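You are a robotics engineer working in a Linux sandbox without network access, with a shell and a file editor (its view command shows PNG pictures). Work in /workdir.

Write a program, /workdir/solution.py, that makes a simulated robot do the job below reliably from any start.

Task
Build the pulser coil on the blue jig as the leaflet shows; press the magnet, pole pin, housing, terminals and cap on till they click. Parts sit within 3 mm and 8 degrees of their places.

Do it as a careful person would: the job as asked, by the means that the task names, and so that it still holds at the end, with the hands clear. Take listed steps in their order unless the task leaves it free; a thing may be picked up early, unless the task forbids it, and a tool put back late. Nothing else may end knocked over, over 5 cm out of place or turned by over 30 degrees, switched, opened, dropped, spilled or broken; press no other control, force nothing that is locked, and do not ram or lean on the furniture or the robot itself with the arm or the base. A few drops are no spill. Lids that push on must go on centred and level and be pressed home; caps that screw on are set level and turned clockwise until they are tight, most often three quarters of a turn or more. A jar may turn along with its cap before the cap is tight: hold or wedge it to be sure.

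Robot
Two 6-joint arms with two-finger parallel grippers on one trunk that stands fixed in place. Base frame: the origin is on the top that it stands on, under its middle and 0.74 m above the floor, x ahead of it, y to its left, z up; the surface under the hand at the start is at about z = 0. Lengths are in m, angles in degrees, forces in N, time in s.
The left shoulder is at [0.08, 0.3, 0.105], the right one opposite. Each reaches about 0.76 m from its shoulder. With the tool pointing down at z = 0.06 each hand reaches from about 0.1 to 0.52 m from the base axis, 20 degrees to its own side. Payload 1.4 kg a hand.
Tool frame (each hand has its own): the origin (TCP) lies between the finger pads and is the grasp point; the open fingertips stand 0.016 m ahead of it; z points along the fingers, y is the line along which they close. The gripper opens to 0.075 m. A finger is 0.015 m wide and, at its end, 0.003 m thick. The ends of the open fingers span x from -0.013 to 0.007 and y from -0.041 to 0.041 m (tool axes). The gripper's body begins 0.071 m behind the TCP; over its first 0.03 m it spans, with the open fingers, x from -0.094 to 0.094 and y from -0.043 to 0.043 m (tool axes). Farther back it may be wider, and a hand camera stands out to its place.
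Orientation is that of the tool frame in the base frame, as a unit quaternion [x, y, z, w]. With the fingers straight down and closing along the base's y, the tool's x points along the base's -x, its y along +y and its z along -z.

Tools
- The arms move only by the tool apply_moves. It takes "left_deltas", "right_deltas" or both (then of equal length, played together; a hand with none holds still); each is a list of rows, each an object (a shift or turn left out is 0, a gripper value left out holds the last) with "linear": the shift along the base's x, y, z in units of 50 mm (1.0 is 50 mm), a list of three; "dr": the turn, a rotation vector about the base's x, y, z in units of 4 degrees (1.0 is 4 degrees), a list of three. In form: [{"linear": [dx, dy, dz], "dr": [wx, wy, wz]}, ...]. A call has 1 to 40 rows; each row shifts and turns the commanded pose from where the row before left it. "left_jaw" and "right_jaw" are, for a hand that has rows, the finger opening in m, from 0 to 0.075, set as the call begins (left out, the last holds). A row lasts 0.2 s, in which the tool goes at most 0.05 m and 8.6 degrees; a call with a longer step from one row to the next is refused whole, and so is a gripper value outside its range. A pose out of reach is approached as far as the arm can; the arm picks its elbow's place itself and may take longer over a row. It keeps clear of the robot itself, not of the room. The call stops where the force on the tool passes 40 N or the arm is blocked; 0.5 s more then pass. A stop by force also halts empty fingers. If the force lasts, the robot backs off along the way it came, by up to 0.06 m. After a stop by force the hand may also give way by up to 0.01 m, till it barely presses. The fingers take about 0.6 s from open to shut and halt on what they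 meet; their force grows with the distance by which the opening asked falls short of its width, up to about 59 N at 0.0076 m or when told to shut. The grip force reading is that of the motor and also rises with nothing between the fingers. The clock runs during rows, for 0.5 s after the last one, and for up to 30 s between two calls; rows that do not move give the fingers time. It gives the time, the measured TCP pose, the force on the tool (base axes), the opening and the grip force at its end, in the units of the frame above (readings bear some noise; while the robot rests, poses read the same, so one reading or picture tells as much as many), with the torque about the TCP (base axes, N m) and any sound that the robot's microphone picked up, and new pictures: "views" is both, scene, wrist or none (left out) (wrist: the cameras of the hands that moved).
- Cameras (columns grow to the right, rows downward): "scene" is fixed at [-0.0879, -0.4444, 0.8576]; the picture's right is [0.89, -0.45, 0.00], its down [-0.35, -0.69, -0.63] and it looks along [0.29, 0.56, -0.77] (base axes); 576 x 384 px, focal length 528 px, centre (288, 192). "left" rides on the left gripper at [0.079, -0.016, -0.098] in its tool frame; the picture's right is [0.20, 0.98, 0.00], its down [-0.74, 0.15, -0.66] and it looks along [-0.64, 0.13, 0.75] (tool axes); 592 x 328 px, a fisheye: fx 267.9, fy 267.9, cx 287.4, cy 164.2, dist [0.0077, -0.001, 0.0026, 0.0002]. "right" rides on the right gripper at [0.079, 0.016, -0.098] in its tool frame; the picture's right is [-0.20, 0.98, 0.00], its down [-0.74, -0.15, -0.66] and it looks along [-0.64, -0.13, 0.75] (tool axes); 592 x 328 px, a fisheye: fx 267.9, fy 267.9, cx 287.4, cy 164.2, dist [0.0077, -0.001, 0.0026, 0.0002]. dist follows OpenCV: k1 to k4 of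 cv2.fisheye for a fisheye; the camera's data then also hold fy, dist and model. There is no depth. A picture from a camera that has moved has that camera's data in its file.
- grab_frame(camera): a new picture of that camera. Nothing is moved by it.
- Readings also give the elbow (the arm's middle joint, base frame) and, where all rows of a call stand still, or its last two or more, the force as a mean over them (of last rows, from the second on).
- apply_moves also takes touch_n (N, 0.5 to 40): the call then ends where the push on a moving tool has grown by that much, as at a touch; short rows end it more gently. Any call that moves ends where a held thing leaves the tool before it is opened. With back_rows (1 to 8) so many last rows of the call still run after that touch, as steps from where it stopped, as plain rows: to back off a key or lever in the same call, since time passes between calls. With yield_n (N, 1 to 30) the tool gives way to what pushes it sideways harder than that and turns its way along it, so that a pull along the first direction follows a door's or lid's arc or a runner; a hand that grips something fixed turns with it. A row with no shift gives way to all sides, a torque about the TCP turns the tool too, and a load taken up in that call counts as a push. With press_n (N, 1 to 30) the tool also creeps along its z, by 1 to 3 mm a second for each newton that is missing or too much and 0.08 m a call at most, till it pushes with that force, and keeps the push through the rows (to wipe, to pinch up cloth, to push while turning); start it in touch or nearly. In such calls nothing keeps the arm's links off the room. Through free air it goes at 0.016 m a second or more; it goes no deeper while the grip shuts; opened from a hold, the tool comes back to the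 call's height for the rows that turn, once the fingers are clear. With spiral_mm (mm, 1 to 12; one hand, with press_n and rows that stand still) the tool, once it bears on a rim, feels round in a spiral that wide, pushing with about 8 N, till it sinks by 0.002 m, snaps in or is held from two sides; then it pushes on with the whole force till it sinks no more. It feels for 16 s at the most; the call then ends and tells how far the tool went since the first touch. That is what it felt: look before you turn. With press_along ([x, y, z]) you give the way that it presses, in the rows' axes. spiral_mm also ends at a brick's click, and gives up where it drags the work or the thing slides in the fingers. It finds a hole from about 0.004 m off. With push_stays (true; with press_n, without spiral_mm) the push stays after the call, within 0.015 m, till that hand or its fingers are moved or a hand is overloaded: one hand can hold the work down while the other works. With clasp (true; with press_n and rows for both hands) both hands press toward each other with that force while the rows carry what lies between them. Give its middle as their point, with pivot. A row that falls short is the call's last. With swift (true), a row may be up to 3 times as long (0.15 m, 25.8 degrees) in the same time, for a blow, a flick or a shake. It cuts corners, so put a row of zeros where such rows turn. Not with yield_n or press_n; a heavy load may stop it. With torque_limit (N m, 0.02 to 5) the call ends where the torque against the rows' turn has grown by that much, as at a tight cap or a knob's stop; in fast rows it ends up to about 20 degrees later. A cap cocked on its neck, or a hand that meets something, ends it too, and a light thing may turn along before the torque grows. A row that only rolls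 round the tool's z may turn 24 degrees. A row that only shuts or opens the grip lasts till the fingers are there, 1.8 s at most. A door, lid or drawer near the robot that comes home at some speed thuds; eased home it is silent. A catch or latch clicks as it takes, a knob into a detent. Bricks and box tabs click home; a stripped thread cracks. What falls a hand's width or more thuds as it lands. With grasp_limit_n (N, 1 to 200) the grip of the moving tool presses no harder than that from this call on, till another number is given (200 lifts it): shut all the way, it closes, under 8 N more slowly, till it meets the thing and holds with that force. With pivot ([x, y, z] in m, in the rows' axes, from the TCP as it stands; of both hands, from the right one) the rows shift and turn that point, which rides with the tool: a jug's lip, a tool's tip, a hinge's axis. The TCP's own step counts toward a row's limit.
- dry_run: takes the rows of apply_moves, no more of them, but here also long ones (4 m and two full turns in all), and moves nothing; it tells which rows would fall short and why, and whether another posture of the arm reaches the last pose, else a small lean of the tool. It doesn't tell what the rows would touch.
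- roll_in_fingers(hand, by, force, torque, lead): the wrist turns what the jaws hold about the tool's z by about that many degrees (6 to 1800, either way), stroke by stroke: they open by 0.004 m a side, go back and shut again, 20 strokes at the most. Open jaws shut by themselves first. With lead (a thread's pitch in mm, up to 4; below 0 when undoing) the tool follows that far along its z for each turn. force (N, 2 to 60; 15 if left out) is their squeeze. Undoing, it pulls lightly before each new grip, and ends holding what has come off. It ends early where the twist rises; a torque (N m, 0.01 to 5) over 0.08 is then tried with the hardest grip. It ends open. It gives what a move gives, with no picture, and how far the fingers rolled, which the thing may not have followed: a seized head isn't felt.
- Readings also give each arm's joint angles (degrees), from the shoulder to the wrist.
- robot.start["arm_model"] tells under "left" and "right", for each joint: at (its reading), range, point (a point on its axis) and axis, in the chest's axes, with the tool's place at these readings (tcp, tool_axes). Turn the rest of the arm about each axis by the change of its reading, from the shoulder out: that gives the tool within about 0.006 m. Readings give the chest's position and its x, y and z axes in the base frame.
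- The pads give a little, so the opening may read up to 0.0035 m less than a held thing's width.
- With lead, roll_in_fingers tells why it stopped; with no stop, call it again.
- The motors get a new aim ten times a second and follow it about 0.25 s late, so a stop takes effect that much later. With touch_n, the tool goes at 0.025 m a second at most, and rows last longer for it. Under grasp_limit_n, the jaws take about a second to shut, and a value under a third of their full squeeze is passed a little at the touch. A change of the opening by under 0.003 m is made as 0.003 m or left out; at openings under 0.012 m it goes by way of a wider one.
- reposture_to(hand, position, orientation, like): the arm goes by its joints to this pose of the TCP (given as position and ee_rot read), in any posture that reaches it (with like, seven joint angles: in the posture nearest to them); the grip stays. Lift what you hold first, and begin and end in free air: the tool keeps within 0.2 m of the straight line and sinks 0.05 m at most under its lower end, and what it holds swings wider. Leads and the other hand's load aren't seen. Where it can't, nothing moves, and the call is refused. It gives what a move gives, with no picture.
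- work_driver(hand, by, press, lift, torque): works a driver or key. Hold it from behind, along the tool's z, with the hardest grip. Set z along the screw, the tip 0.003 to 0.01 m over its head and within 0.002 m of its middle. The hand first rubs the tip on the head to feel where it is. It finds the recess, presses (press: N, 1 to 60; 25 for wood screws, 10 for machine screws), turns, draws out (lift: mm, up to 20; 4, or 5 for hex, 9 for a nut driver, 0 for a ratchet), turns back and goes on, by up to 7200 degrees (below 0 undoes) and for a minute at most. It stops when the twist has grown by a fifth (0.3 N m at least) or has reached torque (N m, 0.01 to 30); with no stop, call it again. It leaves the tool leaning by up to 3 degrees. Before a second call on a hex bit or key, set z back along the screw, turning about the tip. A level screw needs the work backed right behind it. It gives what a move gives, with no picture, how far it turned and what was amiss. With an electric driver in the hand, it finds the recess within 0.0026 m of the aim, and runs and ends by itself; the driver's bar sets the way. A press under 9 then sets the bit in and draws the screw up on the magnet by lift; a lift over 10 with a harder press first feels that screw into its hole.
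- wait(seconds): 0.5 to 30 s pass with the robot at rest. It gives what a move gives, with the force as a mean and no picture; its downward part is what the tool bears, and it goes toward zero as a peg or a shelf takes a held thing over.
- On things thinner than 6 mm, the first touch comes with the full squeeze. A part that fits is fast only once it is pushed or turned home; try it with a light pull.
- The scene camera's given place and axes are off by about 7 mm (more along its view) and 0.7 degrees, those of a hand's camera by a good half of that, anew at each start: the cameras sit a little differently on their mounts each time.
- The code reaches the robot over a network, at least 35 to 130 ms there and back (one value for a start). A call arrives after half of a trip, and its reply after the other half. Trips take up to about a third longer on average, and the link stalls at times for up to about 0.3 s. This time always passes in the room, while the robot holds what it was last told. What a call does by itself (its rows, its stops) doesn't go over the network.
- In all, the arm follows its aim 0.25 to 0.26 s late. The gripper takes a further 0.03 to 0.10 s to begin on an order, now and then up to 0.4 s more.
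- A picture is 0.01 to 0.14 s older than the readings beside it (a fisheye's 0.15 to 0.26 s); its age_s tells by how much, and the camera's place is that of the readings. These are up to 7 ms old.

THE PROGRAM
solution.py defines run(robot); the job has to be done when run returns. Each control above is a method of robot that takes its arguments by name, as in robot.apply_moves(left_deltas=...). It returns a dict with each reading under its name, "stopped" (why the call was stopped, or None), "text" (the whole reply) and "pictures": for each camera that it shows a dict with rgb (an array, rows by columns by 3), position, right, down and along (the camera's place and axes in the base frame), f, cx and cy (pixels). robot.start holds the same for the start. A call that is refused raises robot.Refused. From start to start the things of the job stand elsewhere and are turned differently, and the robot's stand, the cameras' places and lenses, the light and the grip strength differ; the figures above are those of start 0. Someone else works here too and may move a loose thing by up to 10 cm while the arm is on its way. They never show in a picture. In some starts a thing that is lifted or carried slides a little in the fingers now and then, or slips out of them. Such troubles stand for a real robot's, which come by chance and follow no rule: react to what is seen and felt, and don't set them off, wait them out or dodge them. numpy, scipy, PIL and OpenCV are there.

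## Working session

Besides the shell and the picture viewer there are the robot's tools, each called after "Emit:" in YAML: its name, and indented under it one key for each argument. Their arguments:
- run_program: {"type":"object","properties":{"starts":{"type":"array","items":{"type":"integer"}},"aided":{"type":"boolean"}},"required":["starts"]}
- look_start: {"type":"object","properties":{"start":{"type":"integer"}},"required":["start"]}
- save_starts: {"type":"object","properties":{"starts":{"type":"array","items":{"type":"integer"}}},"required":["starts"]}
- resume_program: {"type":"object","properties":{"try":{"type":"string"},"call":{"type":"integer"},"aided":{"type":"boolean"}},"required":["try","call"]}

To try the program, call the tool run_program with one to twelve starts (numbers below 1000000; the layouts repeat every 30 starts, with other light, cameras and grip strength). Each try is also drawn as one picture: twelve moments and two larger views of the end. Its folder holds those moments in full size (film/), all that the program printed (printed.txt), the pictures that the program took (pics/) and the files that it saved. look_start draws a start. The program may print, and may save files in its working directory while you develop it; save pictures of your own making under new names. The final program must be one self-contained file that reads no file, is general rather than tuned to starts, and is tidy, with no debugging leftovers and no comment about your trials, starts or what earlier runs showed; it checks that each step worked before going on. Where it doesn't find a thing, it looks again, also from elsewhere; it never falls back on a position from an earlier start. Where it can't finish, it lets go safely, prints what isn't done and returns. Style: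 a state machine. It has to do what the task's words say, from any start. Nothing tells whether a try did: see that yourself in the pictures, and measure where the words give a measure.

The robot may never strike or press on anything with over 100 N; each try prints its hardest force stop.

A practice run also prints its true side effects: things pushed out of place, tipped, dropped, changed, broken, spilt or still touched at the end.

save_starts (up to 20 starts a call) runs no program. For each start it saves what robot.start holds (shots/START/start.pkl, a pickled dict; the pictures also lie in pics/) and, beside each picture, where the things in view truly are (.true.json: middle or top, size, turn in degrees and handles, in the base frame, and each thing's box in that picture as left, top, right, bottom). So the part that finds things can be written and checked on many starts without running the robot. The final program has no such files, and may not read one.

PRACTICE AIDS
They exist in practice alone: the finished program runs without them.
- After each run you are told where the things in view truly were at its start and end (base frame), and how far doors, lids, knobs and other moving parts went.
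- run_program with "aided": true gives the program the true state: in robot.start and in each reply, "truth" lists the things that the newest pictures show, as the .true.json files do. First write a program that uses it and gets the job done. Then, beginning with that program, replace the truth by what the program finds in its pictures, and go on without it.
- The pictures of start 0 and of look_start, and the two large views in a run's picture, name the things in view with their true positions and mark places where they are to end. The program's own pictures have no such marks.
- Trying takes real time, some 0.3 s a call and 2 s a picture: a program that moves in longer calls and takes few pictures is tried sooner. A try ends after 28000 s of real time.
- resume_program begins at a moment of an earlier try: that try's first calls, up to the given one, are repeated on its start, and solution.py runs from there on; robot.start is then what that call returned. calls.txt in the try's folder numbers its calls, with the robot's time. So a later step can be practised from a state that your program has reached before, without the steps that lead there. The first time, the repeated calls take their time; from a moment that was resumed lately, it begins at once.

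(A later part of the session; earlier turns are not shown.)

```bash
cd /workdir && cat src/e_arm.py src/f_cell.py
```

```text
# -------------------------------------------------------------------------------- the arms

class Setback(Exception):
    """A step didn't work out."""


class Link:
    """The robot, its latest reply and the clicks that it has heard."""

    def __init__(self, robot):
        self.robot, self.reply, self.clicks = robot, robot.start, 0

    def call(self, control, **arguments):
        try:
            reply = getattr(self.robot, control)(**arguments)
        except self.robot.Refused as refusal:
            raise Setback(f"the robot refused: {refusal}") from refusal
        self.clicks += any(line.startswith("heard") and ("snap" in line or "click" in line)
                           for line in reply["text"].splitlines())
        if control == "apply_moves":
            self.reply = reply
        return reply


class Arm:
    """One arm. Its methods take and give true poses; only aim and reading are the motors' own."""

    PLAY = np.array([0.15, 0.04, 0.04, 0.2, 0.15, 0.15]) * DEG
    STIFFNESS = np.array([80, 80, 80, 10, 10, 10])  # N m for each radian

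    def __init__(self, name, link, belief):
        self.name, self.link, self.belief = name, link, belief
        self.chain = Chain(link.reply["arm_model"][name], np.array(link.reply["chest position"]))
        self.side = np.sign(self.chain.foot[1])
        self.keys = self.offsets, self.play, self.bend = [(name, k) for k in ("offsets", "play", "bend")]
        belief.reset(self.offsets, np.array([1.2, 1.0, 1.2, 2.5, 1.2, 3.0]) * DEG)
        belief.reset(self.play, self.PLAY)
        belief.reset(self.bend, spread(1.5, 0.4))
        self.aim, self.give = self.reading, 0.0
        self.joints = self.chain.solve(self.reading)
        mount = inverse(self.reading) @ View(link.reply["pictures"][name]).pose
        self.camera = Thing(belief, mount, spread(3.2, 0.25), carrier=self)
        self.fingers = Thing(belief, np.eye(4), spread(0.01, 0.01), self.finger_shape(), self)
        self.held = None

    def value(self, what):
        return np.array(self.link.reply[f"{self.name}_{what}"])

    @property
    def reading(self):
        return pose(self.value("position"), Rotation.from_quat(self.value("ee_rot")).as_matrix())

    @property
    def opening(self):
        return float(self.value("gripper_width"))

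    @property
    def force(self):
        return self.value("ft_force")

    def finger_shape(self):
        return finger_shape(round(self.opening / MM, 1))

    def points(self):
        return hand_points(round(self.opening / MM), round(self.opening / MM))

    def pose(self):
        joints = self.joints + self.belief[self.offsets] + self.belief[self.play]
        return shifted(shifted(self.chain.forward(joints), self.belief[self.bend]), UP * self.give)

    def motor_joints(self, goal):
        joints = self.chain.solve(shifted(goal, -self.belief[self.bend]))
        return None if joints is None else joints - self.belief[self.offsets] - self.belief[self.play]

    def room(self, goal):
        return self.chain.room(self.motor_joints(goal))

    def within_reach(self, goal):
        """The goal, leaning away from the shoulder as little as the joints need."""
        axis = np.cross(unit((goal[:3, 3] - self.chain.foot) * [1, 1, 0]), UP)
        for lean in np.arange(0, 60, 2) * DEG:
            leaning = shifted(goal, np.r_[0, 0, 0, axis * lean])
            if self.room(leaning) > 2.5 * DEG:
                return leaning
        raise Setback(f"the {self.name} hand can't reach {goal[:3, 3].round(3)}")

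    def aim_for(self, goal):
        joints = self.motor_joints(goal)
        if self.chain.room(joints) < 0:
            raise Setback(f"the {self.name} hand can't reach {goal[:3, 3].round(3)}")
        return self.chain.forward(joints)

    def rows(self, aims, pace):
        """The steps that lead through these aims, at most pace a row."""
        steps, last = [], self.aim
        for aim in aims:
            step = gap(last, aim)
            count = int(max(norm(step[:3]) / pace, norm(step[3:]) / (8 * DEG))) + 1
            steps += [step / count] * count
            last = aim
        return steps

    def deltas(self, steps):
        return {f"{self.name}_deltas": [{"linear": (s[:3] / 0.05).tolist(), "dr": (s[3:] / (4 * DEG)).tolist()}
                                        for s in steps]}

    def send(self, aims, pace=0.03, rest=0, jaw=None, **options):
        """Lead the motors through these aims. False if the arm was stopped on the way."""
        steps = self.rows(aims, pace) + [np.zeros(6)] * rest
        if jaw is not None:
            options[f"{self.name}_jaw"] = float(np.clip(jaw, 0, 0.075))
        went = True
        while steps and went:
            before = self.reading
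            reply = self.link.call("apply_moves", **self.deltas(steps[:40]), **options)
            self.note_motion(before)
            went = not (reply["stopped"] or "out of reach" in reply["text"] or "now the measured" in reply["text"])
            del steps[:40]
        self.aim = [self.aim, *aims][-1] if went else self.reading
        self.give = np.interp(self.lag / MM, (3, 8, 45), (0, 0.7, 2.6)) * MM  # of the links, unseen by the motors
        return went

    def note_motion(self, before):
        """The farther the joints went, the less still holds of their play and the links' bend."""
        joints = self.chain.solve(self.reading, self.value("joint angles")[Chain.MOVING] * DEG)
        moved = gap(before, self.reading)
        way = norm(moved[:3]) + 0.15 * norm(moved[3:])
        self.belief.fade(self.play, np.exp(-0.005 - way / 0.06 - np.abs(joints - self.joints) / (1.5 * DEG)))
        self.belief.fade(self.bend, np.exp(-way / 0.5))
        self.joints = joints
        self.fingers.shape = self.finger_shape()

    def move(self, goals, **options):
        if not self.send([self.aim_for(goal) for goal in goals], **options):
            raise Setback(f"the {self.name} arm was stopped on its way")

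    def nudge(self, step, **options):
        return self.send([shifted(self.aim, step)], **options)

    def settle(self, goal, within, tries=6):
        """Creep up to a nearby goal against the joints' friction."""
        for _ in range(tries):
            error = gap(self.pose(), goal)
            if norm(error[:3]) < within and norm(error[3:]) < 0.8 * DEG:
                return
            self.nudge(error * np.repeat([0.8, 0.5], 3), pace=0.004, rest=1)

    @property
    def lag(self):
        """How far the motors aim below the tool; it tells how hard the hand bears down."""
        return self.reading[2, 3] - self.aim[2, 3]

    def lower(self, most):
        """Go down, by this much at most, till the hand bears lightly on something."""
        lowest = self.reading[2, 3] - most
        while self.reading[2, 3] > lowest:
            before = self.reading[2, 3]
            went = self.nudge(-UP * (7.5 * MM - min(self.lag, 5.5 * MM)), pace=0.002)
            if not went or before - self.reading[2, 3] < 0.8 * MM:
                return True
        return False

    def push(self, joints, point, force):
        """Aim the soft joints beyond these angles, so that the hand presses straight down at point."""
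        load = -UP * force
        torques = self.chain.motion(joints)[1] @ np.r_[load, np.cross(point - self.pose()[:3, 3], load)]
        return self.send([self.chain.forward(joints + torques / self.STIFFNESS)], pace=0.004, rest=1)

    def set_jaw(self, opening):
        self.send([], rest=3, jaw=opening)

    def lift(self, height):
        self.move([self.within_reach(shifted(self.pose(), UP * height))], pace=0.006)

    def route(self, goal, height):
        """Poses that lead straight up, round the shoulder at this height, and down to the goal."""
        def polar(a):
            out = (a[:3, 3] - self.chain.foot)[:2]
            twist = turn_vector(hand_pose(0 * UP, bearing(out))[:3, :3].T @ a[:3, :3])
            return np.r_[bearing(out), norm(out), a[2, 3], twist]

        def cartesian(p):
            position = self.chain.foot + [p[1] * np.cos(p[0]), p[1] * np.sin(p[0]), p[2]]
            return hand_pose(position, p[0]) @ pose(rotation=turn(p[3:]))

        corners = np.array([polar(a) for a in (self.pose(), self.pose(), goal, goal)])
        corners[1:3, 2] = np.maximum(corners[1:3, 2], height)
        poses = []
        for a, b in zip(corners, corners[1:]):
            count = int(np.ceil(norm((b - a) * [0.3, 1, 1, 0.2, 0.2, 0.2]) / 0.026))
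            poses += [cartesian(p) for p in np.linspace(a, b, count + 1)[1:]]
        return [self.within_reach(a) for a in poses[:-1]] + [goal]

    def may_reach(self, goal):
        """Whether the robot's own check lets the arm go there without meeting itself."""
        route = self.route(goal, 0.1)
        aims = [self.aim] + [self.aim_for(a) for a in route[::-len(route) // 40][::-1]]
        reply = self.link.call("dry_run", **self.deltas([gap(a, b) for a, b in zip(aims, aims[1:])]))
        return "short by" not in reply["text"]


# --------------------------------------------------------------------------- the workplace

@lru_cache(maxsize=32)
def hand_points(narrow, wide):
    """Points on the hand, in tool axes, while its jaws go between two openings (mm)."""
    points = list(product(np.linspace(-94, 94, 11), np.linspace(-45, 45, 5), (-71, -120)))
    for z in (15, 11, 6, 0, -7, -15, -25, -36, -48, -60):
        back = np.interp(z, (-62, 15), (-72, -6.9))
        outer = wide / 2 + np.interp(z, (-62, -12, 15), (28, 7.6, 2.9))
        points += product(np.linspace(back, 6.4, 6), (-outer, -narrow / 2, narrow / 2, outer), [z])
    return np.array(points) * MM


class Cell:
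    """The robot at its bench, and all that it knows of both."""

    def __init__(self, robot):
        self.link, self.belief = Link(robot), Belief()
        self.arms = [Arm(name, self.link, self.belief) for name in ("right", "left")]
        self.parked = set()
        self.jig = self.bench = None
        self.boards, self.loose, self.built = [], [], []

    def photo(self, arm):
        view = View(self.link.call("grab_frame", camera=arm.name)["pictures"][arm.name])
        view.pose = arm.camera.pose()
        view.blockers = [(arm.fingers.shape, inverse(arm.camera.local()), 0.8 * MM)]
        return view

    @property
    def fixtures(self):
        return [self.jig, *self.boards]

    @property
    def things(self):
        return self.fixtures + self.built + self.loose

    def sight(self, arm, view, thing, least=0.3):
        """Look for a thing in a hand's new picture and, if it is there, learn from it."""
        seen = view.in_blue() if thing is self.jig else copy(view) if thing is arm.fingers else view
        if thing is arm.fingers:
            seen.blockers = []
        found = thing.find(arm.camera, seen, self.things + [arm.held] * bool(arm.held), least)
        view.pose = arm.camera.pose()
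        return found

    def sight_held(self, arm, view):
        """Look at the part in a hand. If it fits far better elsewhere, it has slid in the fingers."""
        self.belief.loosen(arm.held, spread((0.2, 0, 0.3), (0, 0.5, 0)))
        before, outcomes = self.belief.state(), []
        for slide, doubt in ((spread(0, 0), 0), (spread((2.5, 0, 3), (0, 8, 0)), 0.08)):
            self.belief.restore(before)
            self.belief.loosen(arm.held, slide)
            found = self.sight(arm, view, arm.held)
            outcomes.append(((found.merit if found else 0) - doubt, self.belief.state()))
        self.belief.restore(max(outcomes, key=lambda outcome: outcome[0])[1])

    def glimpse_jig(self, arm, view):
        """Take in roughly where a hand's picture has the jig, so that its edges can be found."""
        def where():
            return inverse(arm.camera.pose()) @ self.jig.pose()

        if (place := spot_jig(view)) is not None:
            rates = self.belief.rates(where, arm.camera.keys + self.jig.keys)[:3]
            self.belief.measure(rates, gap(where(), inverse(view.pose) @ place)[:3], [6 * MM] * 3)

    def touches(self, thing, corners, height):
        """Take in that the lowest of these corners of a thing is at this height."""
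        def where():
            return pose(min(apply(thing.pose(), corners), key=lambda point: point[2]))

        rates = self.belief.rates(where, thing.keys)[2:3]
        self.belief.measure(rates, [height - where()[2, 3]], [0.4 * MM])

    def risk(self, tool, points, but=None):
        """A measure of how near points that ride on a tool come to anything: 3 for a touch."""
        margin = 0.07 * np.maximum(FINGERTIP[0, 2] - points[:, 2:], 0)
        points = apply(tool, points)
        gaps = [4 * (points[:, 2:] - margin).min(), (self.bench.wall_distance(points) - margin[:, 0]).min()]
        gaps += [thing.distance(points, margin, 4 if thing in self.boards else 1).min() for thing in self.things
                 if thing is not but and norm(thing.position - tool[:3, 3]) < 0.22]
        return 3 * np.exp(-np.array(gaps) / (2.5 * MM)).sum()

    def way(self, arm, goal):
        """The lowest route to a goal that keeps the hand and its load well clear."""
        if not self.bench:
            return arm.route(goal, min(arm.pose()[2, 3], goal[2, 3]))
        points = hand_points(0, round(arm.opening / MM) + 5)
        if arm.held:
            points = np.r_[points, apply(arm.held.local(), arm.held.shape.corners)]
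        routes = []
        for height in np.arange(0.075 if arm.held else 0.06, 0.16, 0.015):
            route = arm.route(goal, height)
            level = [a for a in route if a[2, 3] > height - MM]
            routes.append((max(self.risk(shifted(a, -UP * 8 * MM), points) for a in level), route))
            if routes[-1][0] < 0.1:
                break
        return min(routes, key=lambda r: r[0])[1]

    def park(self, but=None):
        for arm in self.arms:
            if arm is not but and arm not in self.parked:
                out = arm.side * 12 * DEG
                goal = hand_pose(arm.chain.foot + towards(out) * 0.23 + UP * 0.14, out)
                arm.move(self.way(arm, arm.within_reach(goal)))
                self.parked.add(arm)

    def may_reach(self, arm, goal):
        self.park(but=arm)
        try:
            return arm.may_reach(arm.within_reach(goal))
        except Setback:
            return False

    def go(self, arm, goal, **options):
        self.park(but=arm)
        self.parked.discard(arm)
        arm.move(self.way(arm, arm.within_reach(goal)), rest=1, **options)

    def look_at(self, arm, point, distance, lean, swing=0.0):
        """A picture of a point from this far, just ahead of the fingertips; swing turns the hand.
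        None if the arm can't get there."""
        tool = hand_pose(point, bearing(point - arm.chain.foot) - arm.side * swing * DEG, lean * DEG)
        tool = tool @ pose(-apply(arm.camera.local(), unit(np.array([0, -0.22, 1])) * distance))
        if self.bench and self.risk(tool, hand_points(0, 75)) > 0.1 or not self.may_reach(arm, tool):
            return None
        self.go(arm, tool, jaw=0.075)
        return self.photo(arm)

    def look_around(self, stations):
        """Pictures from those stations that can be reached, placed by the jig where they show it."""
        for arm, *station in stations:
            if view := self.look_at(arm, *station):
                self.sight(arm, view, self.jig, 0.5)
                yield view

    def add_loose(self, kind, place):
        tilt, heading = (0.2, 0.01) if kind.round and abs(place[2, 2]) > 0.9 else (1, 3)
        self.loose.append(Thing(self.belief, place, spread((3, 3, 0.5), (tilt, tilt, heading)), kind.shape, kind=kind))
        return self.loose[-1]
```

```bash
cd /workdir && cat src/g_find.py src/h_plan.py
```

```text
# -------------------------------------------------------------------------- finding things

PITCH = 2 * MM  # of the grids that are laid over the bench


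def grid(middle, half, height=0.0):
    x, y = np.meshgrid(*(m + np.arange(-h, h, PITCH) for m, h in zip(middle, half)))
    return np.dstack([x, y, 0 * x + height])


def best_cover(image, points, half):
    """Where on a grid a rectangle has the image's highest mean: that mean and the rectangle's pose."""
    offsets, options = grid((0, 0), [norm(half)] * 2), []
    for heading in np.arange(0, 180, 3) * DEG:
        inside = np.float32((np.abs(offsets @ turn(UP * heading))[..., :2] < half).all(-1))
        cover = cv2.filter2D(image, -1, inside / inside.sum(), borderType=cv2.BORDER_CONSTANT)
        options.append((cover.max(), heading, cover.argmax()))
    cover, heading, index = max(options)
    return cover, pose(points.reshape(-1, 3)[index], turn(UP * heading))


def spot_jig(view):
    """The rough pose of the jig, if this picture shows it."""
    points = grid((0.3, 0), (0.22, 0.3), 0.75 * JIG_TOP)
    pixels, seen = view.sees(points)
    blue = np.float32((cv2.remap(view.in_blue().rgb, pixels, None, cv2.INTER_LINEAR) > 50) & (seen > 0))
    cover, place = best_cover(cv2.GaussianBlur(blue, (0, 0), 2), points, JIG.points.max((0, 1))[:2])
    return shifted(place, UP * 0.25 * JIG_TOP) if cover > 0.7 else None


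class Bench:
    """Where the bench is bare, and the wall of large things, such as the leaflet, at its back."""

    def __init__(self, origin, bare, walled):
        self.origin = origin
        self.room, before, behind = (cv2.distanceTransform(mask, cv2.DIST_L2, 5) * PITCH
                                     for mask in (bare, 1 - walled, walled))
        self.wall = before - behind

    def wall_distance(self, points):
        """The wall is taken to lean back from its foot."""
        index = np.clip((points - self.origin)[..., 1::-1] / PITCH + 0.5, 0, np.array(self.wall.shape) - 1).astype(int)
        return 0.87 * self.wall[index[..., 0], index[..., 1]] + 0.5 * points[..., 2]

    def bare_spots(self):
        """Some points of bare bench, and how much room each has."""
        rows, columns = np.array(np.nonzero(self.room[::4, ::4])) * 4
        return self.origin + np.c_[columns, rows, 0 * rows] * PITCH, self.room[rows, columns]


@dataclass(eq=False)
class Lead:
    """A place where a part seems to lie. Above zero, its merit leaves no doubt."""

    LIKELY = -0.11

    kind: Kind
    place: np.ndarray
    merit: float
    inspected: bool = False

    @property
    def promise(self):
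        return self.merit + 0.1 * (not self.inspected)

    def near(self, point, reach):
        return norm((self.place[:3, 3] - point)[:2]) < reach


class Finder:
    """Finds things in several pictures, which it lays together on a grid over the bench."""

    CHANCE = {"red": 0.35, "green": 0.35, "white": 0.45, "black": 0.56, "steel": 0.51}  # how well other things fit
    SHIFTS = np.array([s for s in product(range(-6, 7), repeat=2) if norm(s) < 6.5]) * 1.6 * MM

    def __init__(self, cell, views, doubt, points):
        self.cell, self.views, self.doubt, self.points = cell, views, doubt, points
        self.lay_out()

    def lay_out(self):
        self.level = self.level_at(self.points)
        self.seen = [view.sees(self.points + UP * (self.level[..., None] + BOARD_TOP)) for view in self.views]

    def level_at(self, points):
        """The height of what lies under these points."""
        return np.max([(thing.distance(points * [1, 1, 0] + UP * 8 * MM) < 0) * thing.position[2]
                       for thing in self.cell.fixtures], axis=0)

    def paint(self, view, name):
        """A paint in a view, but for where the known parts are."""
        image = view.paints[name].copy()
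        for part in self.cell.built + self.cell.loose:
            pixels = view.project(apply(part.pose(), part.shape.corners))
            if view.shows(pixels).any():
                hull = cv2.convexHull(np.int32(pixels.round()))
                cv2.polylines(cv2.fillConvexPoly(image, hull, 0), [hull], True, 0, 14 if name == "steel" else 5)
        return image

    def mosaic(self, paint):
        total = sum(cv2.remap(self.paint(view, paint), pixels, None, cv2.INTER_LINEAR) * weight
                    for view, (pixels, weight) in zip(self.views, self.seen))
        return np.float32(total / (sum(weight for _, weight in self.seen) + 0.2))

    def best_views(self, points, count):
        """Some views that show these points well, and from different sides."""
        merits = np.array([view.sees(points)[1].mean() * (view.sees(points)[1] > 0).mean() ** 3 for view in self.views])
        rays = unit(np.array([view.pose[:3, 3] for view in self.views]) - points.mean(0))
        best = []
        while len(best) < count and merits.max() > 0.05:
            best.append(self.views[merits.argmax()])
            merits = merits * np.minimum(norm(rays - rays[merits.argmax()]) / 0.6, 1)
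        return best

    def fit(self, shape, place, scale, views, align=False):
        """A shape fitted to these views, and how well it fits them. It may align the views, too."""
        belief = Belief()
        thing = Thing(belief, place, scale, shape)
        cameras = [Thing(belief, view.pose, self.doubt) for view in views]
        found = [thing.find(camera, view.evened, self.cell.things, 0.15) for camera, view in zip(cameras, views)]
        for camera, view in zip(cameras, views * align):
            view.pose = camera.pose()
        gain = sum(each.share * (each.merit - 0.3) for each in found if each)
        return thing, 0.3 + gain / sum(0.4 + 0.6 * each.share if each else 1 for each in found)

    def bench(self):
        walled = np.uint8((self.mosaic("grey") + self.mosaic("blue") > 0.6)
                          & (self.points[..., 0] > self.cell.jig.position[0] + 0.1))
        for way, size in ((cv2.MORPH_OPEN, 5), (cv2.MORPH_CLOSE, 5), (cv2.MORPH_OPEN, (45, 7))):
            walled = cv2.morphologyEx(walled, way, np.ones(np.broadcast_to(size, 2), np.uint8))
        return Bench(self.points[0, 0].copy(), np.uint8(self.mosaic("bench") > 0.4),
                     np.maximum.accumulate(walled, axis=1))

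    def find_boards(self):
        """The boards lie where rectangles of their sizes cover the most wood."""
        wood, details = self.mosaic("wood") - 0.5, self.mosaic("steel")
        for shape in BOARDS:
            cover, place = best_cover(wood, self.points + UP * BOARD_TOP, shape.corners.max(0)[:2])
            if cover > 0.2:
                ends = place, place @ pose(rotation=turn(UP * np.pi))
                sockets = [shape.distance(apply(inverse(end), self.points + UP * 1.5 * BOARD_TOP)) for end in ends]
                place = ends[np.argmax([details[distance < 2 * MM].sum() for distance in sockets])]
                board = Thing(Belief(), place, spread(0, 0), shape)
                self.refit(board, spread((3, 3, 0.1), (0.05, 0.05, 1.5)))
                wood[board.distance(self.points) < 5 * MM] = -0.5
                self.cell.boards.append(board)
        self.lay_out()

    def refit(self, board, scale):
        """Make a board and the views that show its edges agree."""
        edges = apply(board.pose(), board.shape.points[:, 0])
        if views := [view for view in self.views if view.sees(edges)[1].mean() > 0.3]:
            board.place = self.fit(board.shape, board.place, scale, views, align=True)[0].pose()

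    def candidates(self, kind, count):
        """Points of the bench where the pictures have a patch of a part's paint and size."""
        paint, size = self.mosaic(kind.paint), kind.radius / PITCH
        merit = cv2.GaussianBlur(paint, (0, 0), size / 3.5) - 0.8 * cv2.GaussianBlur(paint, (0, 0), size * 1.2)
        for board in self.cell.boards:
            merit *= board.distance(self.points + UP * 2 * BOARD_TOP) > 5 * MM
        merit *= self.cell.bench.wall_distance(self.points) > 0
        for _ in range(count):
            index = np.unravel_index(merit.argmax(), merit.shape)
            if merit[index] < 0.04:
                return
            yield self.points[index] + UP * self.level[index]
            merit[norm(self.points - self.points[index]) < 0.9 * kind.radius] = 0

    def poses_at(self, kind, point):
        """The ways a part may lie at this point; a large one may have one side up on an edge."""
        places = [pose(point - UP * kind.shape.lowest(pose(rotation=rest)), rest) for rest in kind.rests]
        near = norm((self.points - point)[..., :2]) < kind.radius + 4 * MM
        uphill = (self.level[near] - self.level[near].mean()) @ self.points[near]
        if not kind.round and np.ptp(self.level[near]) > 5 * MM:
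            tilt = np.cross(unit(uphill), UP) * BOARD_TOP / (1.2 * kind.radius)
            places += [shifted(place, np.r_[0, 0, 6 * MM - point[2], tilt]) for place in places if place[2, 2] > 0.9]
        return places

    def glance(self, kind, place, views):
        """Slide a part's outline over these views: how well it fits at best, and where."""
        scores, spots = [], []
        for view in views:
            local = inverse(view.pose) @ place
            outline = Outline(view.evened, kind.shape, local, [])
            if len(outline.at) < 5:
                return 0, place
            shifts = self.SHIFTS * view.focal / norm(local[:3, 3]) * (1 if kind.round else 1.4)
            swept = outline.sweep(shifts)
            scores.append(swept.max() - 0.6 * swept.mean())
            spots.append(view.on_level(view.pixels(local[:3, 3]) + shifts[swept.argmax()], place[2, 3]))
        middle = np.median(spots, axis=0)
        return np.mean(scores) - 0.01 * norm(spots - middle).mean() / self.doubt[0], pose(middle, place[:3, :3])

    def painted(self, kind, place, views):
        """How much of a part at this place has its paint."""
        points = apply(place, kind.shape.corners * (0.5 if kind.round else 0.4))
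        return np.mean([np.percentile(cv2.remap(self.paint(view, kind.paint), np.float32(view.project(points))[None],
                                                None, cv2.INTER_LINEAR), 70) for view in views])

    def settled(self, kind, part):
        """A fitted part's pose once it rests on the surface that suits it best."""
        place, slot = part.pose(), part.belief.slots[part]
        askew = min((turn_between(place[:3, :3] @ rest[2], UP) for rest in kind.rests), key=norm)
        if kind.round or norm(askew) < 4.5 * DEG:
            place = shifted(place, np.r_[0, 0, 0, askew])
        slope, options = part.belief.cov[slot[2], slot[:3]], []
        for level in (0, 3 * MM, 7 * MM, BOARD_TOP, JIG_TOP):
            rise = level - kind.shape.lowest(place)
            there = shifted(place, slope / slope[2] * rise)
            body, under = apply(there, kind.shape.points[:, 0]), np.r_[there[:2, 3], level]
            sunk = max(0, *(-thing.distance(body).min() for thing in self.cell.fixtures))
            afloat = min(level, *(abs(thing.distance(under)) for thing in self.cell.fixtures))
            options.append((rise ** 2 / slope[2] / 2 + (sunk ** 2 + afloat ** 2) / MM ** 2, there))
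        return min(options, key=lambda option: option[0])

    def judged(self, kind, place, views):
        """How well a part fits near this pose, and its exact pose."""
        beside = min(thing.distance(place[:3, 3]) for thing in self.cell.fixtures) < kind.radius + 5 * MM
        tilt = 7 if beside and not kind.round else 0.7
        part, merit = self.fit(kind.shape, place, spread((2.5, 2.5, 4 if beside else 0.5), (tilt, tilt, 6)), views)
        misfit, place = self.settled(kind, part)
        merit += min(self.painted(kind, place, views) - 0.4, 0) - 0.02 * (place[2, 2] < 0.5) - 0.004 * misfit
        return Lead(kind, place, merit - self.CHANCE[kind.paint])

    def leads(self, kind, count):
        """Where such a part may lie that isn't known yet, the likeliest place first."""
        fits, leads = [], []
        for point in self.candidates(kind, count * (3 if kind is PIN else 1)):
            views = self.best_views(point + kind.shape.corners[::7] + UP * kind.height / 2, 3)
            glances = [self.glance(kind, place, views[:2]) for place in self.poses_at(kind, point) if views]
            places = [place for _, place in sorted(glances, key=lambda glance: -glance[0])]
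            upright = [place for place in places[3:] if place[2, 2] > 0.9]
            fits += [self.judged(kind, place, views) for place in places[:3] + upright[:1]]
        for lead in sorted(fits, key=lambda fit: -fit.merit):
            if all(norm(gap(lead.place, other.place)[:2]) > 1.5 * kind.radius for other in leads):
                leads.append(lead)
        return leads


# ------------------------------------------------------------------------ choosing a grip

@dataclass
class Plan:
    """How to take a part, and where to."""

    arm: Arm
    grip: np.ndarray  # the tool's pose in the part's frame
    width: float  # of the part between the fingers
    opening: float
    cost: float
    hold: np.ndarray = None  # the same grip in the frame that the part has on the jig
    spot: np.ndarray = None  # or else the tool's pose for setting it down on the bench


class Planner:
    """Finds a way to bring a part to its seat or, failing that, into a better pose on the bench."""

    LEANS = np.array([-36, -30, -20, -10, 0, 10, 20, 30, 36]) * DEG
    TOO_RISKY = 9

    def __init__(self, cell, part, seat, failed):
        self.cell, self.part, self.seat, self.failed = cell, part, seat, failed
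        self.kind, self.place = part.kind, part.pose()
        self.quarters = round(tilt_of(self.place) / (np.pi / 2))

    def best(self):
        grips = sorted(self.grips(), key=lambda plan: plan.cost)
        for finish in (self.to_seat, self.to_its_foot, self.to_free_spot):
            plans = (finish(grip) for grip in grips if self.can_take(grip))
            while some := list(islice(filter(None, plans), 16)):
                for plan in sorted(some, key=lambda plan: plan.cost):
                    end = plan.spot if plan.hold is None else self.seat @ plan.hold
                    if all(self.cell.may_reach(plan.arm, goal) for goal in (self.place @ plan.grip, end)):
                        return plan
        raise Setback("neither hand can take it where it lies")

    def grips(self):
        if self.kind.round and not self.quarters:
            axes = [towards(angle) for angle in np.arange(24) * 15 * DEG]
        else:
            axes = [axis for axis in (*np.eye(3), *-np.eye(3)) if abs(self.place[2, :3] @ axis) < 0.45]
        for axis, lean in product(axes, self.LEANS):
            across = self.place[:3, :3] @ axis
            down = unit(across * across[2] - UP)
            rotation = np.c_[np.cross(across, down), across, down] @ turn(-ACROSS * lean)
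            tool = self.place @ self.grip_at(self.place[:3, :3].T @ rotation)
            short = self.kind.shape.lowest(self.place) + 0.6 * MM - apply(tool, FINGERTIP)[:, 2].min()
            tool = shifted(tool, UP * max(short, 0))
            width = (*self.kind.size, self.kind.height)[np.abs(axis).argmax()]
            risk, opening = min((self.risk(tool, width, width + play * MM) + 12 / play - 1.2, width + play * MM)
                                for play in (10, 6.5, 4.5))
            for arm in self.cell.arms * int(risk < self.TOO_RISKY):
                repeats = sum(np.exp(-norm(gap(tool, other)[3:]) / 0.6) for other in self.failed)
                cost = risk + self.strain(arm, tool) + 2 * repeats + 0.3 * (width > self.kind.size[1])
                yield Plan(arm, inverse(self.place) @ tool, width, opening, cost)

    def grip_at(self, rotation):
        """The tool's pose in the part's frame when it is turned like this."""
        tips = FINGERTIP @ rotation.T
        onward = UP if rotation[2, 2] > 0.2 else -UP
        position = (rotation[:, 2] * 7.8 * MM - tips.mean(0)) * [1, 1, 0]
        return pose(position + onward * (self.kind.height / 2 - self.kind.bare - (tips @ onward).max()), rotation)

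    def risk(self, tool, narrow, wide):
        return self.cell.risk(tool, hand_points(round(narrow / MM), round(wide / MM)), self.part)

    @staticmethod
    def strain(arm, tool):
        """How awkward a pose is for an arm."""
        out = (tool[:3, 3] - arm.chain.foot)[:2]
        roll = wrapped(bearing(tool[:3, 1]) - bearing(out) - np.pi / 2)
        lean = np.arcsin(tool[2, 0])
        return (roll / 1.4) ** 2 + max(lean, -1.5 * lean) / 0.4 + ((norm(out) - 0.31) / 0.17) ** 2

    @staticmethod
    def can_lower(arm, tool, height):
        return all(arm.room(shifted(tool, UP * z)) > 3 * DEG for z in (0, height))

    def can_take(self, plan):
        return self.can_lower(plan.arm, self.place @ plan.grip, 0.035)

    def to_seat(self, plan):
        if plan.grip[2, 2] > -np.cos((62 if self.kind is TERMINAL else 40) * DEG):
            return None
        options = []
        for angle in np.arange(0, 360, 15 if self.kind.round else 180) * DEG:
            hold = pose(rotation=turn(UP * angle)) @ plan.grip
            cost = self.strain(plan.arm, self.seat @ hold)
            if cost < 7:
                options.append((cost + self.risk(self.seat @ hold, plan.width, plan.width + 6 * MM), hold))
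        for cost, hold in sorted(options, key=lambda option: option[0]):
            if cost < self.TOO_RISKY and self.can_lower(plan.arm, self.seat @ hold, self.kind.travel + 0.012):
                return replace(plan, hold=hold, cost=plan.cost + cost)
        return None

    def to_its_foot(self, plan):
        """Tip it so far that it falls a quarter turn nearer to upright. A terminal wouldn't stand."""
        return self.to_bench(plan, self.quarters - 1) if self.quarters and self.kind is not TERMINAL else None

    def to_free_spot(self, plan):
        return self.to_bench(plan, self.quarters)

    def put_away(self, plan):
        """The tool's pose for setting down a part that is in the hand."""
        plan = replace(plan, grip=inverse(self.part.local()))
        if plan := self.to_bench(plan, 0) or self.to_bench(plan, 1):
            return plan.spot
        raise Setback("there is no room to set it down")

    def to_bench(self, plan, quarters):
        options = []
        spot = self.free_spots[plan.arm]
        out = bearing(spot - plan.arm.chain.foot)
        for roll, lean in product(np.arange(-100, 101, 20) * DEG, self.LEANS):
            place = hand_pose(spot, out + roll, lean) @ inverse(plan.grip)
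            askew = abs(tilt_of(place) - quarters * np.pi / 2)
            if askew < 30 * DEG:
                tool = shifted(place, -UP * self.kind.shape.lowest(place)) @ plan.grip
                foot_outward = quarters % 2 * (1 - place[:3, 2] @ towards(out))
                options.append((askew / (5 * DEG) + 4 * foot_outward + self.strain(plan.arm, tool)
                                + self.risk(tool, plan.width, plan.width + 20 * MM), tool))
        for cost, tool in sorted(options, key=lambda option: option[0]):
            if self.can_lower(plan.arm, tool, 0.03):
                return replace(plan, spot=tool, cost=plan.cost + cost)
        return None

    @cached_property
    def free_spots(self):
        """For each arm, a handy spot of bare bench with much room around it."""
        spots, room = self.cell.bench.bare_spots()
        for thing in self.cell.things:
            room = np.minimum(room, thing.distance(spots))
        return {arm: spots[(np.minimum(room, 0.06) - 0.2 * np.abs(norm(spots - arm.chain.foot) - 0.32)
                            - 0.2 * np.maximum(norm(spots - [0.22, 0, 0]) - 0.08, 0)).argmax()]
                for arm in self.cell.arms}
```

```bash
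cd /workdir && cat src/i_job.py
```

```text
# --------------------------------------------------------------------------------- the job

class State(Enum):
    FIND_JIG = auto()
    CALIBRATE = auto()
    SURVEY = auto()
    INSPECT = auto()
    GRASP = auto()
    SET_DOWN = auto()
    CARRY = auto()
    INSERT = auto()
    PRESS = auto()
    RELEASE = auto()
    CHECK = auto()
    TAMP = auto()
    RECOVER = auto()
    FINISH = auto()
    END = auto()


class Job:
    """The state machine. Each state is the method of its name, which returns the next state."""

    MOST_SETBACKS = 12  # for one step
    BRACKET_PLAY = spread((0.8, 0.8, 0.1), (0.1, 0.1, 1.2))
    SEARCH = [towards(angle) * radius * MM
              for radius, count in ((0, 3), (1.1, 6), (2.2, 10))
              for angle in np.arange(count) * 2 * np.pi / count]

    def __init__(self, robot):
        self.cell = Cell(robot)
        self.part = self.plan = None
        self.leads, self.visited, self.failed = [], [], []
        self.setbacks = self.surveys = self.searches = self.carries = self.pecks = self.presses = self.clicks = 0

    def run(self):
        state = State.FIND_JIG
        while state is not State.END:
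            try:
                state = getattr(self, state.name.lower())()
            except Setback as setback:
                print(f"{self.kind.name}: {setback}")
                self.setbacks += 1
                state = State.RECOVER if self.setbacks <= self.MOST_SETBACKS else State.FINISH

    # What the states share

    @property
    def missing(self):
        return [kind for kind, _ in STEPS[len(self.cell.built):]]

    @property
    def kind(self):
        return self.missing[0]

    @property
    def arm(self):
        return self.plan.arm

    @property
    def clicked(self):
        return self.cell.link.clicks > self.clicks

    @property
    def gripping(self):
        return -4 * MM < self.arm.opening - self.plan.width < 1.5 * MM

    def check_grip(self):
        if not self.gripping:
            raise Setback("it isn't between the fingers as it should be")

    def seat(self):
        """Where the part of this step belongs."""
        cell = self.cell
        kind, along = STEPS[len(cell.built)]
        base = [cell.jig, *(part for part in cell.built if not part.kind.round)][-1].pose()
        height = cell.jig.position[2] + kind.seat + kind.height / 2
        return pose([*apply(base, AHEAD * along)[:2], height], turn(UP * bearing(base[:3, 0])))

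    def off_seat(self):
        return gap(self.seat(), self.part.pose())

    def above_seat(self, height):
        """The tool's pose that holds the part this high over its seat."""
        return shifted(self.seat(), UP * height) @ inverse(self.part.local())

    def watch(self):
        """Look at the work, and at the part in the hand, which may have slid."""
        cell, arm = self.cell, self.arm
        view = cell.photo(arm)
        cell.sight(arm, view, cell.jig, 0.5)
        if arm.held:
            cell.sight_held(arm, view)
        for part in cell.built:
            if part.kind is BRACKET:
                cell.belief.fade(part, 0.95)
            if not part.kind.round:
                cell.sight(arm, view, part)
        return view

    def let_go(self, opening):
        """Open the fingers and draw them up off the part."""
        arm, part = self.arm, self.part
        if arm.held:
            part.put(part.pose(), spread(1.5, 3))
            arm.held = None
        arm.set_jaw(opening)
        top = apply(part.pose(), part.shape.corners)[:, 2].max()
        arm.lift(max(top - apply(arm.pose(), FINGERTIP)[:, 2].min(), 0) + 12 * MM)

    def expect_part(self):
        """Note that the part should lie about where it was last known to be."""
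        self.leads.append(Lead(self.kind, self.part.pose(), 1.0))

    # The states

    def find_jig(self):
        """The scene camera shows the jig; if it doesn't, the hands look for it."""
        cell = self.cell

        def views():
            if not self.setbacks:
                yield View(cell.link.robot.start["pictures"]["scene"])
            cell.park()
            if self.setbacks % 2 == 0:
                yield View(cell.link.call("grab_frame", camera="scene")["pictures"]["scene"])
            for arm, x in product(cell.arms, (0.25, 0.35)):
                yield cell.look_at(arm, AHEAD * x, 0.25, 15, 5 * self.setbacks)

        for view in filter(None, views()):
            if (place := spot_jig(view)) is not None:
                cell.jig = Thing(cell.belief, place, spread((14, 14, 0.3), (0.05, 0.05, 2.5)), JIG)
                return State.CALIBRATE
        raise Setback("the jig is nowhere to be seen")

    def calibrate(self):
        """Look at the jig from several sides, to learn where the hands and their cameras truly are."""
        cell = self.cell
        for arm in cell.arms:
            seen = 0
            for station in ((0.23, 12, 0), (0.19, -10, -45), (0.2, 25, -30), (0.19, -5, 40)):
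                if view := cell.look_at(arm, cell.jig.position, *station):
                    cell.sight(arm, view, arm.fingers)
                    if not seen:
                        cell.glimpse_jig(arm, view)
                    seen += bool(cell.sight(arm, view, cell.jig, 0.5))
            if seen < 3 - self.setbacks // 2:
                raise Setback(f"the {arm.name} hand doesn't see the jig where it seemed to be")
        return State.SURVEY

    def survey(self):
        """Look over the whole bench for the parts, each time from other places."""
        cell, stations = self.cell, []
        middle = cell.jig.position * [1, 1, 0]
        aside = towards(2.4 * self.surveys) * 0.04 * bool(self.surveys)
        self.surveys += 1
        for arm in cell.arms[::-1]:
            stations += [(arm, middle + aside + [x, y * arm.side, 0], 0.25, lean) for x, y, lean in
                         ((-0.13, 0.06, 5), (0, 0.05, 15), (0.11, 0.06, 22), (0.11, 0.21, 20), (0, 0.23, 8))]
            stations.append((arm, arm.chain.foot + aside + towards(-0.6 * arm.side) * 0.17, 0.23, -12))
        cell.boards, cell.loose, self.leads, self.visited = [], [], [], []
        finder = Finder(cell, list(cell.look_around(stations)), spread(2.5, 0.5), grid(middle, (0.3, 0.4)))
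        cell.bench = finder.bench()
        finder.find_boards()
        for kind in sorted(self.missing, key=PLAINEST_FIRST.index):
            leads = finder.leads(kind, 5)
            self.leads += leads[:2 + 3 * self.searches]
            if leads and leads[0].merit > Lead.LIKELY:
                cell.add_loose(kind, leads[0].place)
        return State.INSPECT

    def best_lead(self):
        """A doubtful find counts only once the whole bench has been searched for a better one."""
        leads = [lead for lead in self.leads if lead.kind is self.kind and len(self.visited) < 10
                 and lead.promise > (0 if lead.inspected and not self.searches else Lead.LIKELY)]
        return max(leads, key=lambda lead: lead.promise, default=None)

    def inspect(self):
        """Take a close look at where the next part seems to lie, and at all that lies around it."""
        cell, lead = self.cell, self.best_lead()
        if not lead:
            self.searches += 1
            raise Setback("it isn't in sight")
        self.leads.remove(lead)
        point = np.minimum(lead.place[:3, 3], [1, 1, 0.03])
        self.visited.append(point)
        arms = sorted(cell.arms, key=lambda arm: abs(norm(point - arm.chain.foot) - 0.33))
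        stations = [(arm, point, distance, lean, swing + 15 * np.sin(2.4 * self.setbacks))
                    for (distance, lean), arm, swing in product(((0.17, 10), (0.2, -12)), arms, (-25, 25, -55, 55, 0))]
        views = list(islice(cell.look_around(stations), 2 + (self.setbacks > 1)))
        if not views:
            raise Setback("no hand can get a close look at it")
        finder = Finder(cell, views, spread(1.5, 0.3), grid(point, (0.07, 0.07)))
        for board in cell.boards:
            finder.refit(board, spread((4, 4, 0.1), (0.05, 0.05, 1)))
        finder.lay_out()

        self.leads = [other for other in self.leads if other.kind is not self.kind or not other.near(point, 0.02)]
        stale = [part for part in cell.loose if lead.near(part.position, 0.06)]
        cell.loose = [part for part in cell.loose if part not in stale]
        wanted = []
        for kind in sorted(self.missing, key=PLAINEST_FIRST.index):
            for found in finder.leads(kind, 2)[:1]:
                found.inspected = any(found.near(spot, 0.03) for spot in self.visited)
                self.leads.append(found)
                same = [part for part in stale if part.kind is kind and found.near(part.position, 0.02)]
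                if found.merit > (Lead.LIKELY if same or kind is self.kind else 0.05):
                    stale = [part for part in stale if part not in same]
                    part = cell.add_loose(kind, found.place)
                    if kind is self.kind and found.near(point, 0.03):
                        wanted += [part] * bool(found.merit > 0 or lead.inspected and self.searches)
        cell.loose += [part for part in stale if part.kind is not self.kind and not self.setbacks]
        if not wanted:
            return State.INSPECT
        self.part = wanted[0]
        return State.GRASP

    def grasp(self):
        cell, part = self.cell, self.part
        plan = self.plan = Planner(cell, part, self.seat(), self.failed).best()
        arm = plan.arm

        def above(height):
            return shifted(part.pose() @ plan.grip, UP * height)

        self.failed.append(above(0))
        rise = apply(part.pose(), part.shape.corners)[:, 2].max() - apply(above(0), FINGERTIP)[:, 2].min()
        cell.go(arm, above(rise + 12 * MM), jaw=plan.opening + 15 * MM)
        if not cell.sight(arm, cell.photo(arm), part):
            raise Setback("it isn't where it was")
        arm.move([above(rise + 3 * MM)], pace=0.005, rest=2, jaw=plan.opening)
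        arm.settle(above(rise + 3 * MM), 0.7 * MM, 3)
        arm.nudge(gap(arm.pose(), above(2 * MM)), pace=0.004)
        cell.sight(arm, cell.photo(arm), part)
        if part.kind.round:
            self.feel_floor(above(0))
        arm.settle(above(0), 0.6 * MM, 5)
        if norm(gap(arm.pose(), above(0))[:3]) > 3 * MM:
            raise Setback("the fingers don't get down beside it")
        arm.send([], rest=7, jaw=0, grasp_limit_n=45)
        if not self.gripping:
            arm.set_jaw(plan.opening)
            raise Setback("the fingers don't get hold of it")
        self.leads = [lead for lead in self.leads if lead.kind is not part.kind or not lead.near(part.position, 0.01)]
        self.visited, self.searches, self.carries, self.clicks = [], 0, 0, cell.link.clicks
        slip = gap(inverse(plan.grip), inverse(arm.pose()) @ part.pose()) * [1, 0, 1, 0, 1, 0]
        part.put(shifted(inverse(plan.grip if plan.hold is None else plan.hold), slip),
                 spread((0.8, 0.3, 1.2), (0.7, 2, 0.7)), arm)
        cell.loose.remove(part)
        arm.held = part
        arm.lift(0.02)
        self.check_grip()
        return State.SET_DOWN if plan.hold is None else State.CARRY

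    def feel_floor(self, tool):
        """Touch the surface beside the part, as pictures tell too little of a small part's distance."""
        cell, arm = self.cell, self.arm
        floor = self.part.shape.lowest(self.part.pose())
        drop = apply(tool, FINGERTIP)[:, 2].min() - floor
        if cell.risk(shifted(tool, UP * (1.5 * MM - drop)), arm.points(), self.part) < 2.5:
            arm.settle(tool, 1.2 * MM, 2)
            if arm.lower(drop + 7 * MM) and abs(apply(arm.pose(), FINGERTIP)[:, 2].min() - floor) < 4.5 * MM:
                cell.touches(arm, FINGERTIP, floor)
            arm.nudge(UP * (arm.lag + drop), pace=0.004)

    def set_down(self):
        """Put the part on the bench, to take it anew from there."""
        cell, arm, part = self.cell, self.arm, self.part
        spot = self.plan.spot
        if spot is None:
            spot = Planner(cell, part, self.seat(), []).put_away(self.plan)
        cell.go(arm, shifted(spot, UP * 8 * MM), pace=0.02)
        arm.lower(20 * MM)
        arm.nudge(UP * (arm.lag - MM), pace=0.004)
        self.let_go(self.plan.width + 20 * MM)
        self.expect_part()
        self.setbacks += 1
        return State.INSPECT if self.setbacks <= self.MOST_SETBACKS else State.FINISH

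    def carry(self):
        """Bring the part over its seat. A small one first touches the rim, which tells its height."""
        cell, arm, kind = self.cell, self.arm, self.kind
        self.carries += 1
        self.pecks = self.presses = 0
        across = unit(self.above_seat(0)[:3, 1] * [1, 1, 0])
        aside = across * np.copysign(6 * MM, across @ (cell.jig.position - self.seat()[:3, 3]))
        aside *= kind.round and kind.travel > 0
        cell.go(arm, shifted(self.above_seat(kind.travel + 12 * MM), aside), pace=0.02)
        self.check_grip()
        self.watch()
        arm.move([shifted(self.above_seat(kind.travel + 4 * MM), aside)], pace=0.004, rest=1)
        if kind.round and arm.lower(11 * MM):
            self.check_grip()
            cell.touches(self.part, kind.shape.corners, JIG_TOP + kind.seat + kind.travel)
        self.watch()
        return State.INSERT

    def insert(self):
        """Set the part on its seat. While it lands on a rim, lift it a little and try beside that."""
        arm, kind = self.arm, self.kind
        if self.clicked:
            return State.PRESS
        if self.pecks == len(self.SEARCH):
            raise Setback("it doesn't go into its seat")
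        height = min(self.off_seat()[2] + 2 * MM, kind.travel + 3 * MM)
        goal = shifted(self.above_seat(height), self.SEARCH[self.pecks])
        lifted = shifted(arm.aim, UP * (arm.lag + 1.5 * MM + goal[2, 3] - arm.pose()[2, 3]))
        arm.send([lifted, shifted(lifted, gap(arm.pose(), goal) * [1, 1, 0, 1, 1, 1] * 0.8)], pace=0.004, rest=1)
        if not self.pecks:
            arm.settle(goal, 0.6 * MM, 3)
        arm.lower(self.off_seat()[2] + 4 * MM)
        self.pecks += 1
        self.check_grip()
        if kind.guided and self.off_seat()[2] < min(0.6 * kind.travel, 3.6 * MM):
            return State.PRESS
        if self.pecks % 4 == 1 or not kind.guided:
            self.watch()
        centred = norm(self.off_seat()[:2] - self.SEARCH[self.pecks - 1][:2]) < (0.6 + 0.15 * self.pecks) * MM
        return State.PRESS if centred and not kind.guided else State.INSERT

    def press(self):
        """Push the part down, harder and harder till it clicks."""
        arm, kind = self.arm, self.kind
        joints = arm.joints
        for force in (10, 17, 23, 29) if kind.clicks else (6,):
            if not arm.push(joints, self.part.position, force) or self.clicked:
                break
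        arm.push(joints, self.part.position, 1)
        self.presses += 1
        if self.clicked or kind.guided or not arm.held:
            return State.RELEASE
        if self.presses > 5:
            raise Setback("it doesn't click")
        return State.INSERT

    def release(self):
        self.let_go(self.plan.width + 6 * MM)
        return State.CHECK

    def check(self):
        """A part is home once it has clicked or, if it isn't one that clicks, is seen in its seat."""
        cell, part, kind = self.cell, self.part, self.kind
        part.put(self.seat(), spread(0.3, 0.4) if self.clicked else spread(1.5, (3, 3, 0.01 if kind.round else 2)))
        cell.loose.append(part)
        seen = cell.sight(self.arm, self.watch(), part, 0.4)
        seated = seen and norm(self.off_seat()[:3]) < (4 if kind.clicks else 2.8) * MM and tilt_of(part.pose()) < 7 * DEG
        cell.loose.remove(part)
        if self.clicked or seated and not kind.clicks:
            base = cell.built[0] if cell.built else cell.jig
            part.put(inverse(base.pose()) @ self.seat(), spread(0.3, 0.4) if cell.built else self.BRACKET_PLAY, base)
            cell.built.append(part)
            self.failed, self.setbacks, self.clicks = [], 0, cell.link.clicks
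            return State.INSPECT if self.missing else State.FINISH
        if seated and self.presses < 3:
            return State.TAMP
        self.expect_part()
        raise Setback("it doesn't sit right")

    def tamp(self):
        """Press on the part's top with the shut fingertips."""
        cell, arm, kind = self.cell, self.arm, self.kind

        def above(height):
            top = apply(self.seat(), [0 if kind.round else 13 * MM, 0, kind.height / 2 + height])
            return hand_pose(top, bearing(top - arm.chain.foot)) @ pose(-FINGERTIP.mean(0))

        cell.go(arm, above(15 * MM), jaw=0)
        self.watch()
        arm.settle(above(7 * MM), 0.6 * MM)
        arm.lower(12 * MM)
        return State.PRESS

    def recover(self):
        """Get clear after a setback, and take the step up again from where that is possible."""
        cell = self.cell
        if not cell.bench:
            return State.FIND_JIG
        if self.plan and self.clicked:
            return State.RELEASE
        if self.plan and self.arm.held:
            self.arm.set_jaw(0)
            if self.gripping:
                self.arm.lift(0.015)
                return State.CARRY if self.plan.hold is not None and self.carries < 2 else State.SET_DOWN
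            self.let_go(self.plan.width + 6 * MM)
            if norm(self.off_seat()[:2]) < 4 * MM:
                return State.CHECK
            self.expect_part()
        for arm in cell.arms:
            if arm.pose()[2, 3] < 0.06:
                arm.lift(0.065 - arm.pose()[2, 3])
        return State.INSPECT if self.best_lead() else State.SURVEY

    def finish(self):
        """Put down what is still held, take the hands away and tell what isn't done."""
        if self.plan and self.arm.held:
            with suppress(Setback):
                self.set_down()
            if self.arm.held:
                with suppress(Setback):
                    self.arm.lower(0.2)
                    self.let_go(self.plan.width + 10 * MM)
        with suppress(Setback):
            self.cell.park()
        print("Not done: " + ", ".join(kind.name for kind in self.missing) if self.missing else "The coil is built.")
        return State.END


def run(robot):
    Job(robot).run()
```

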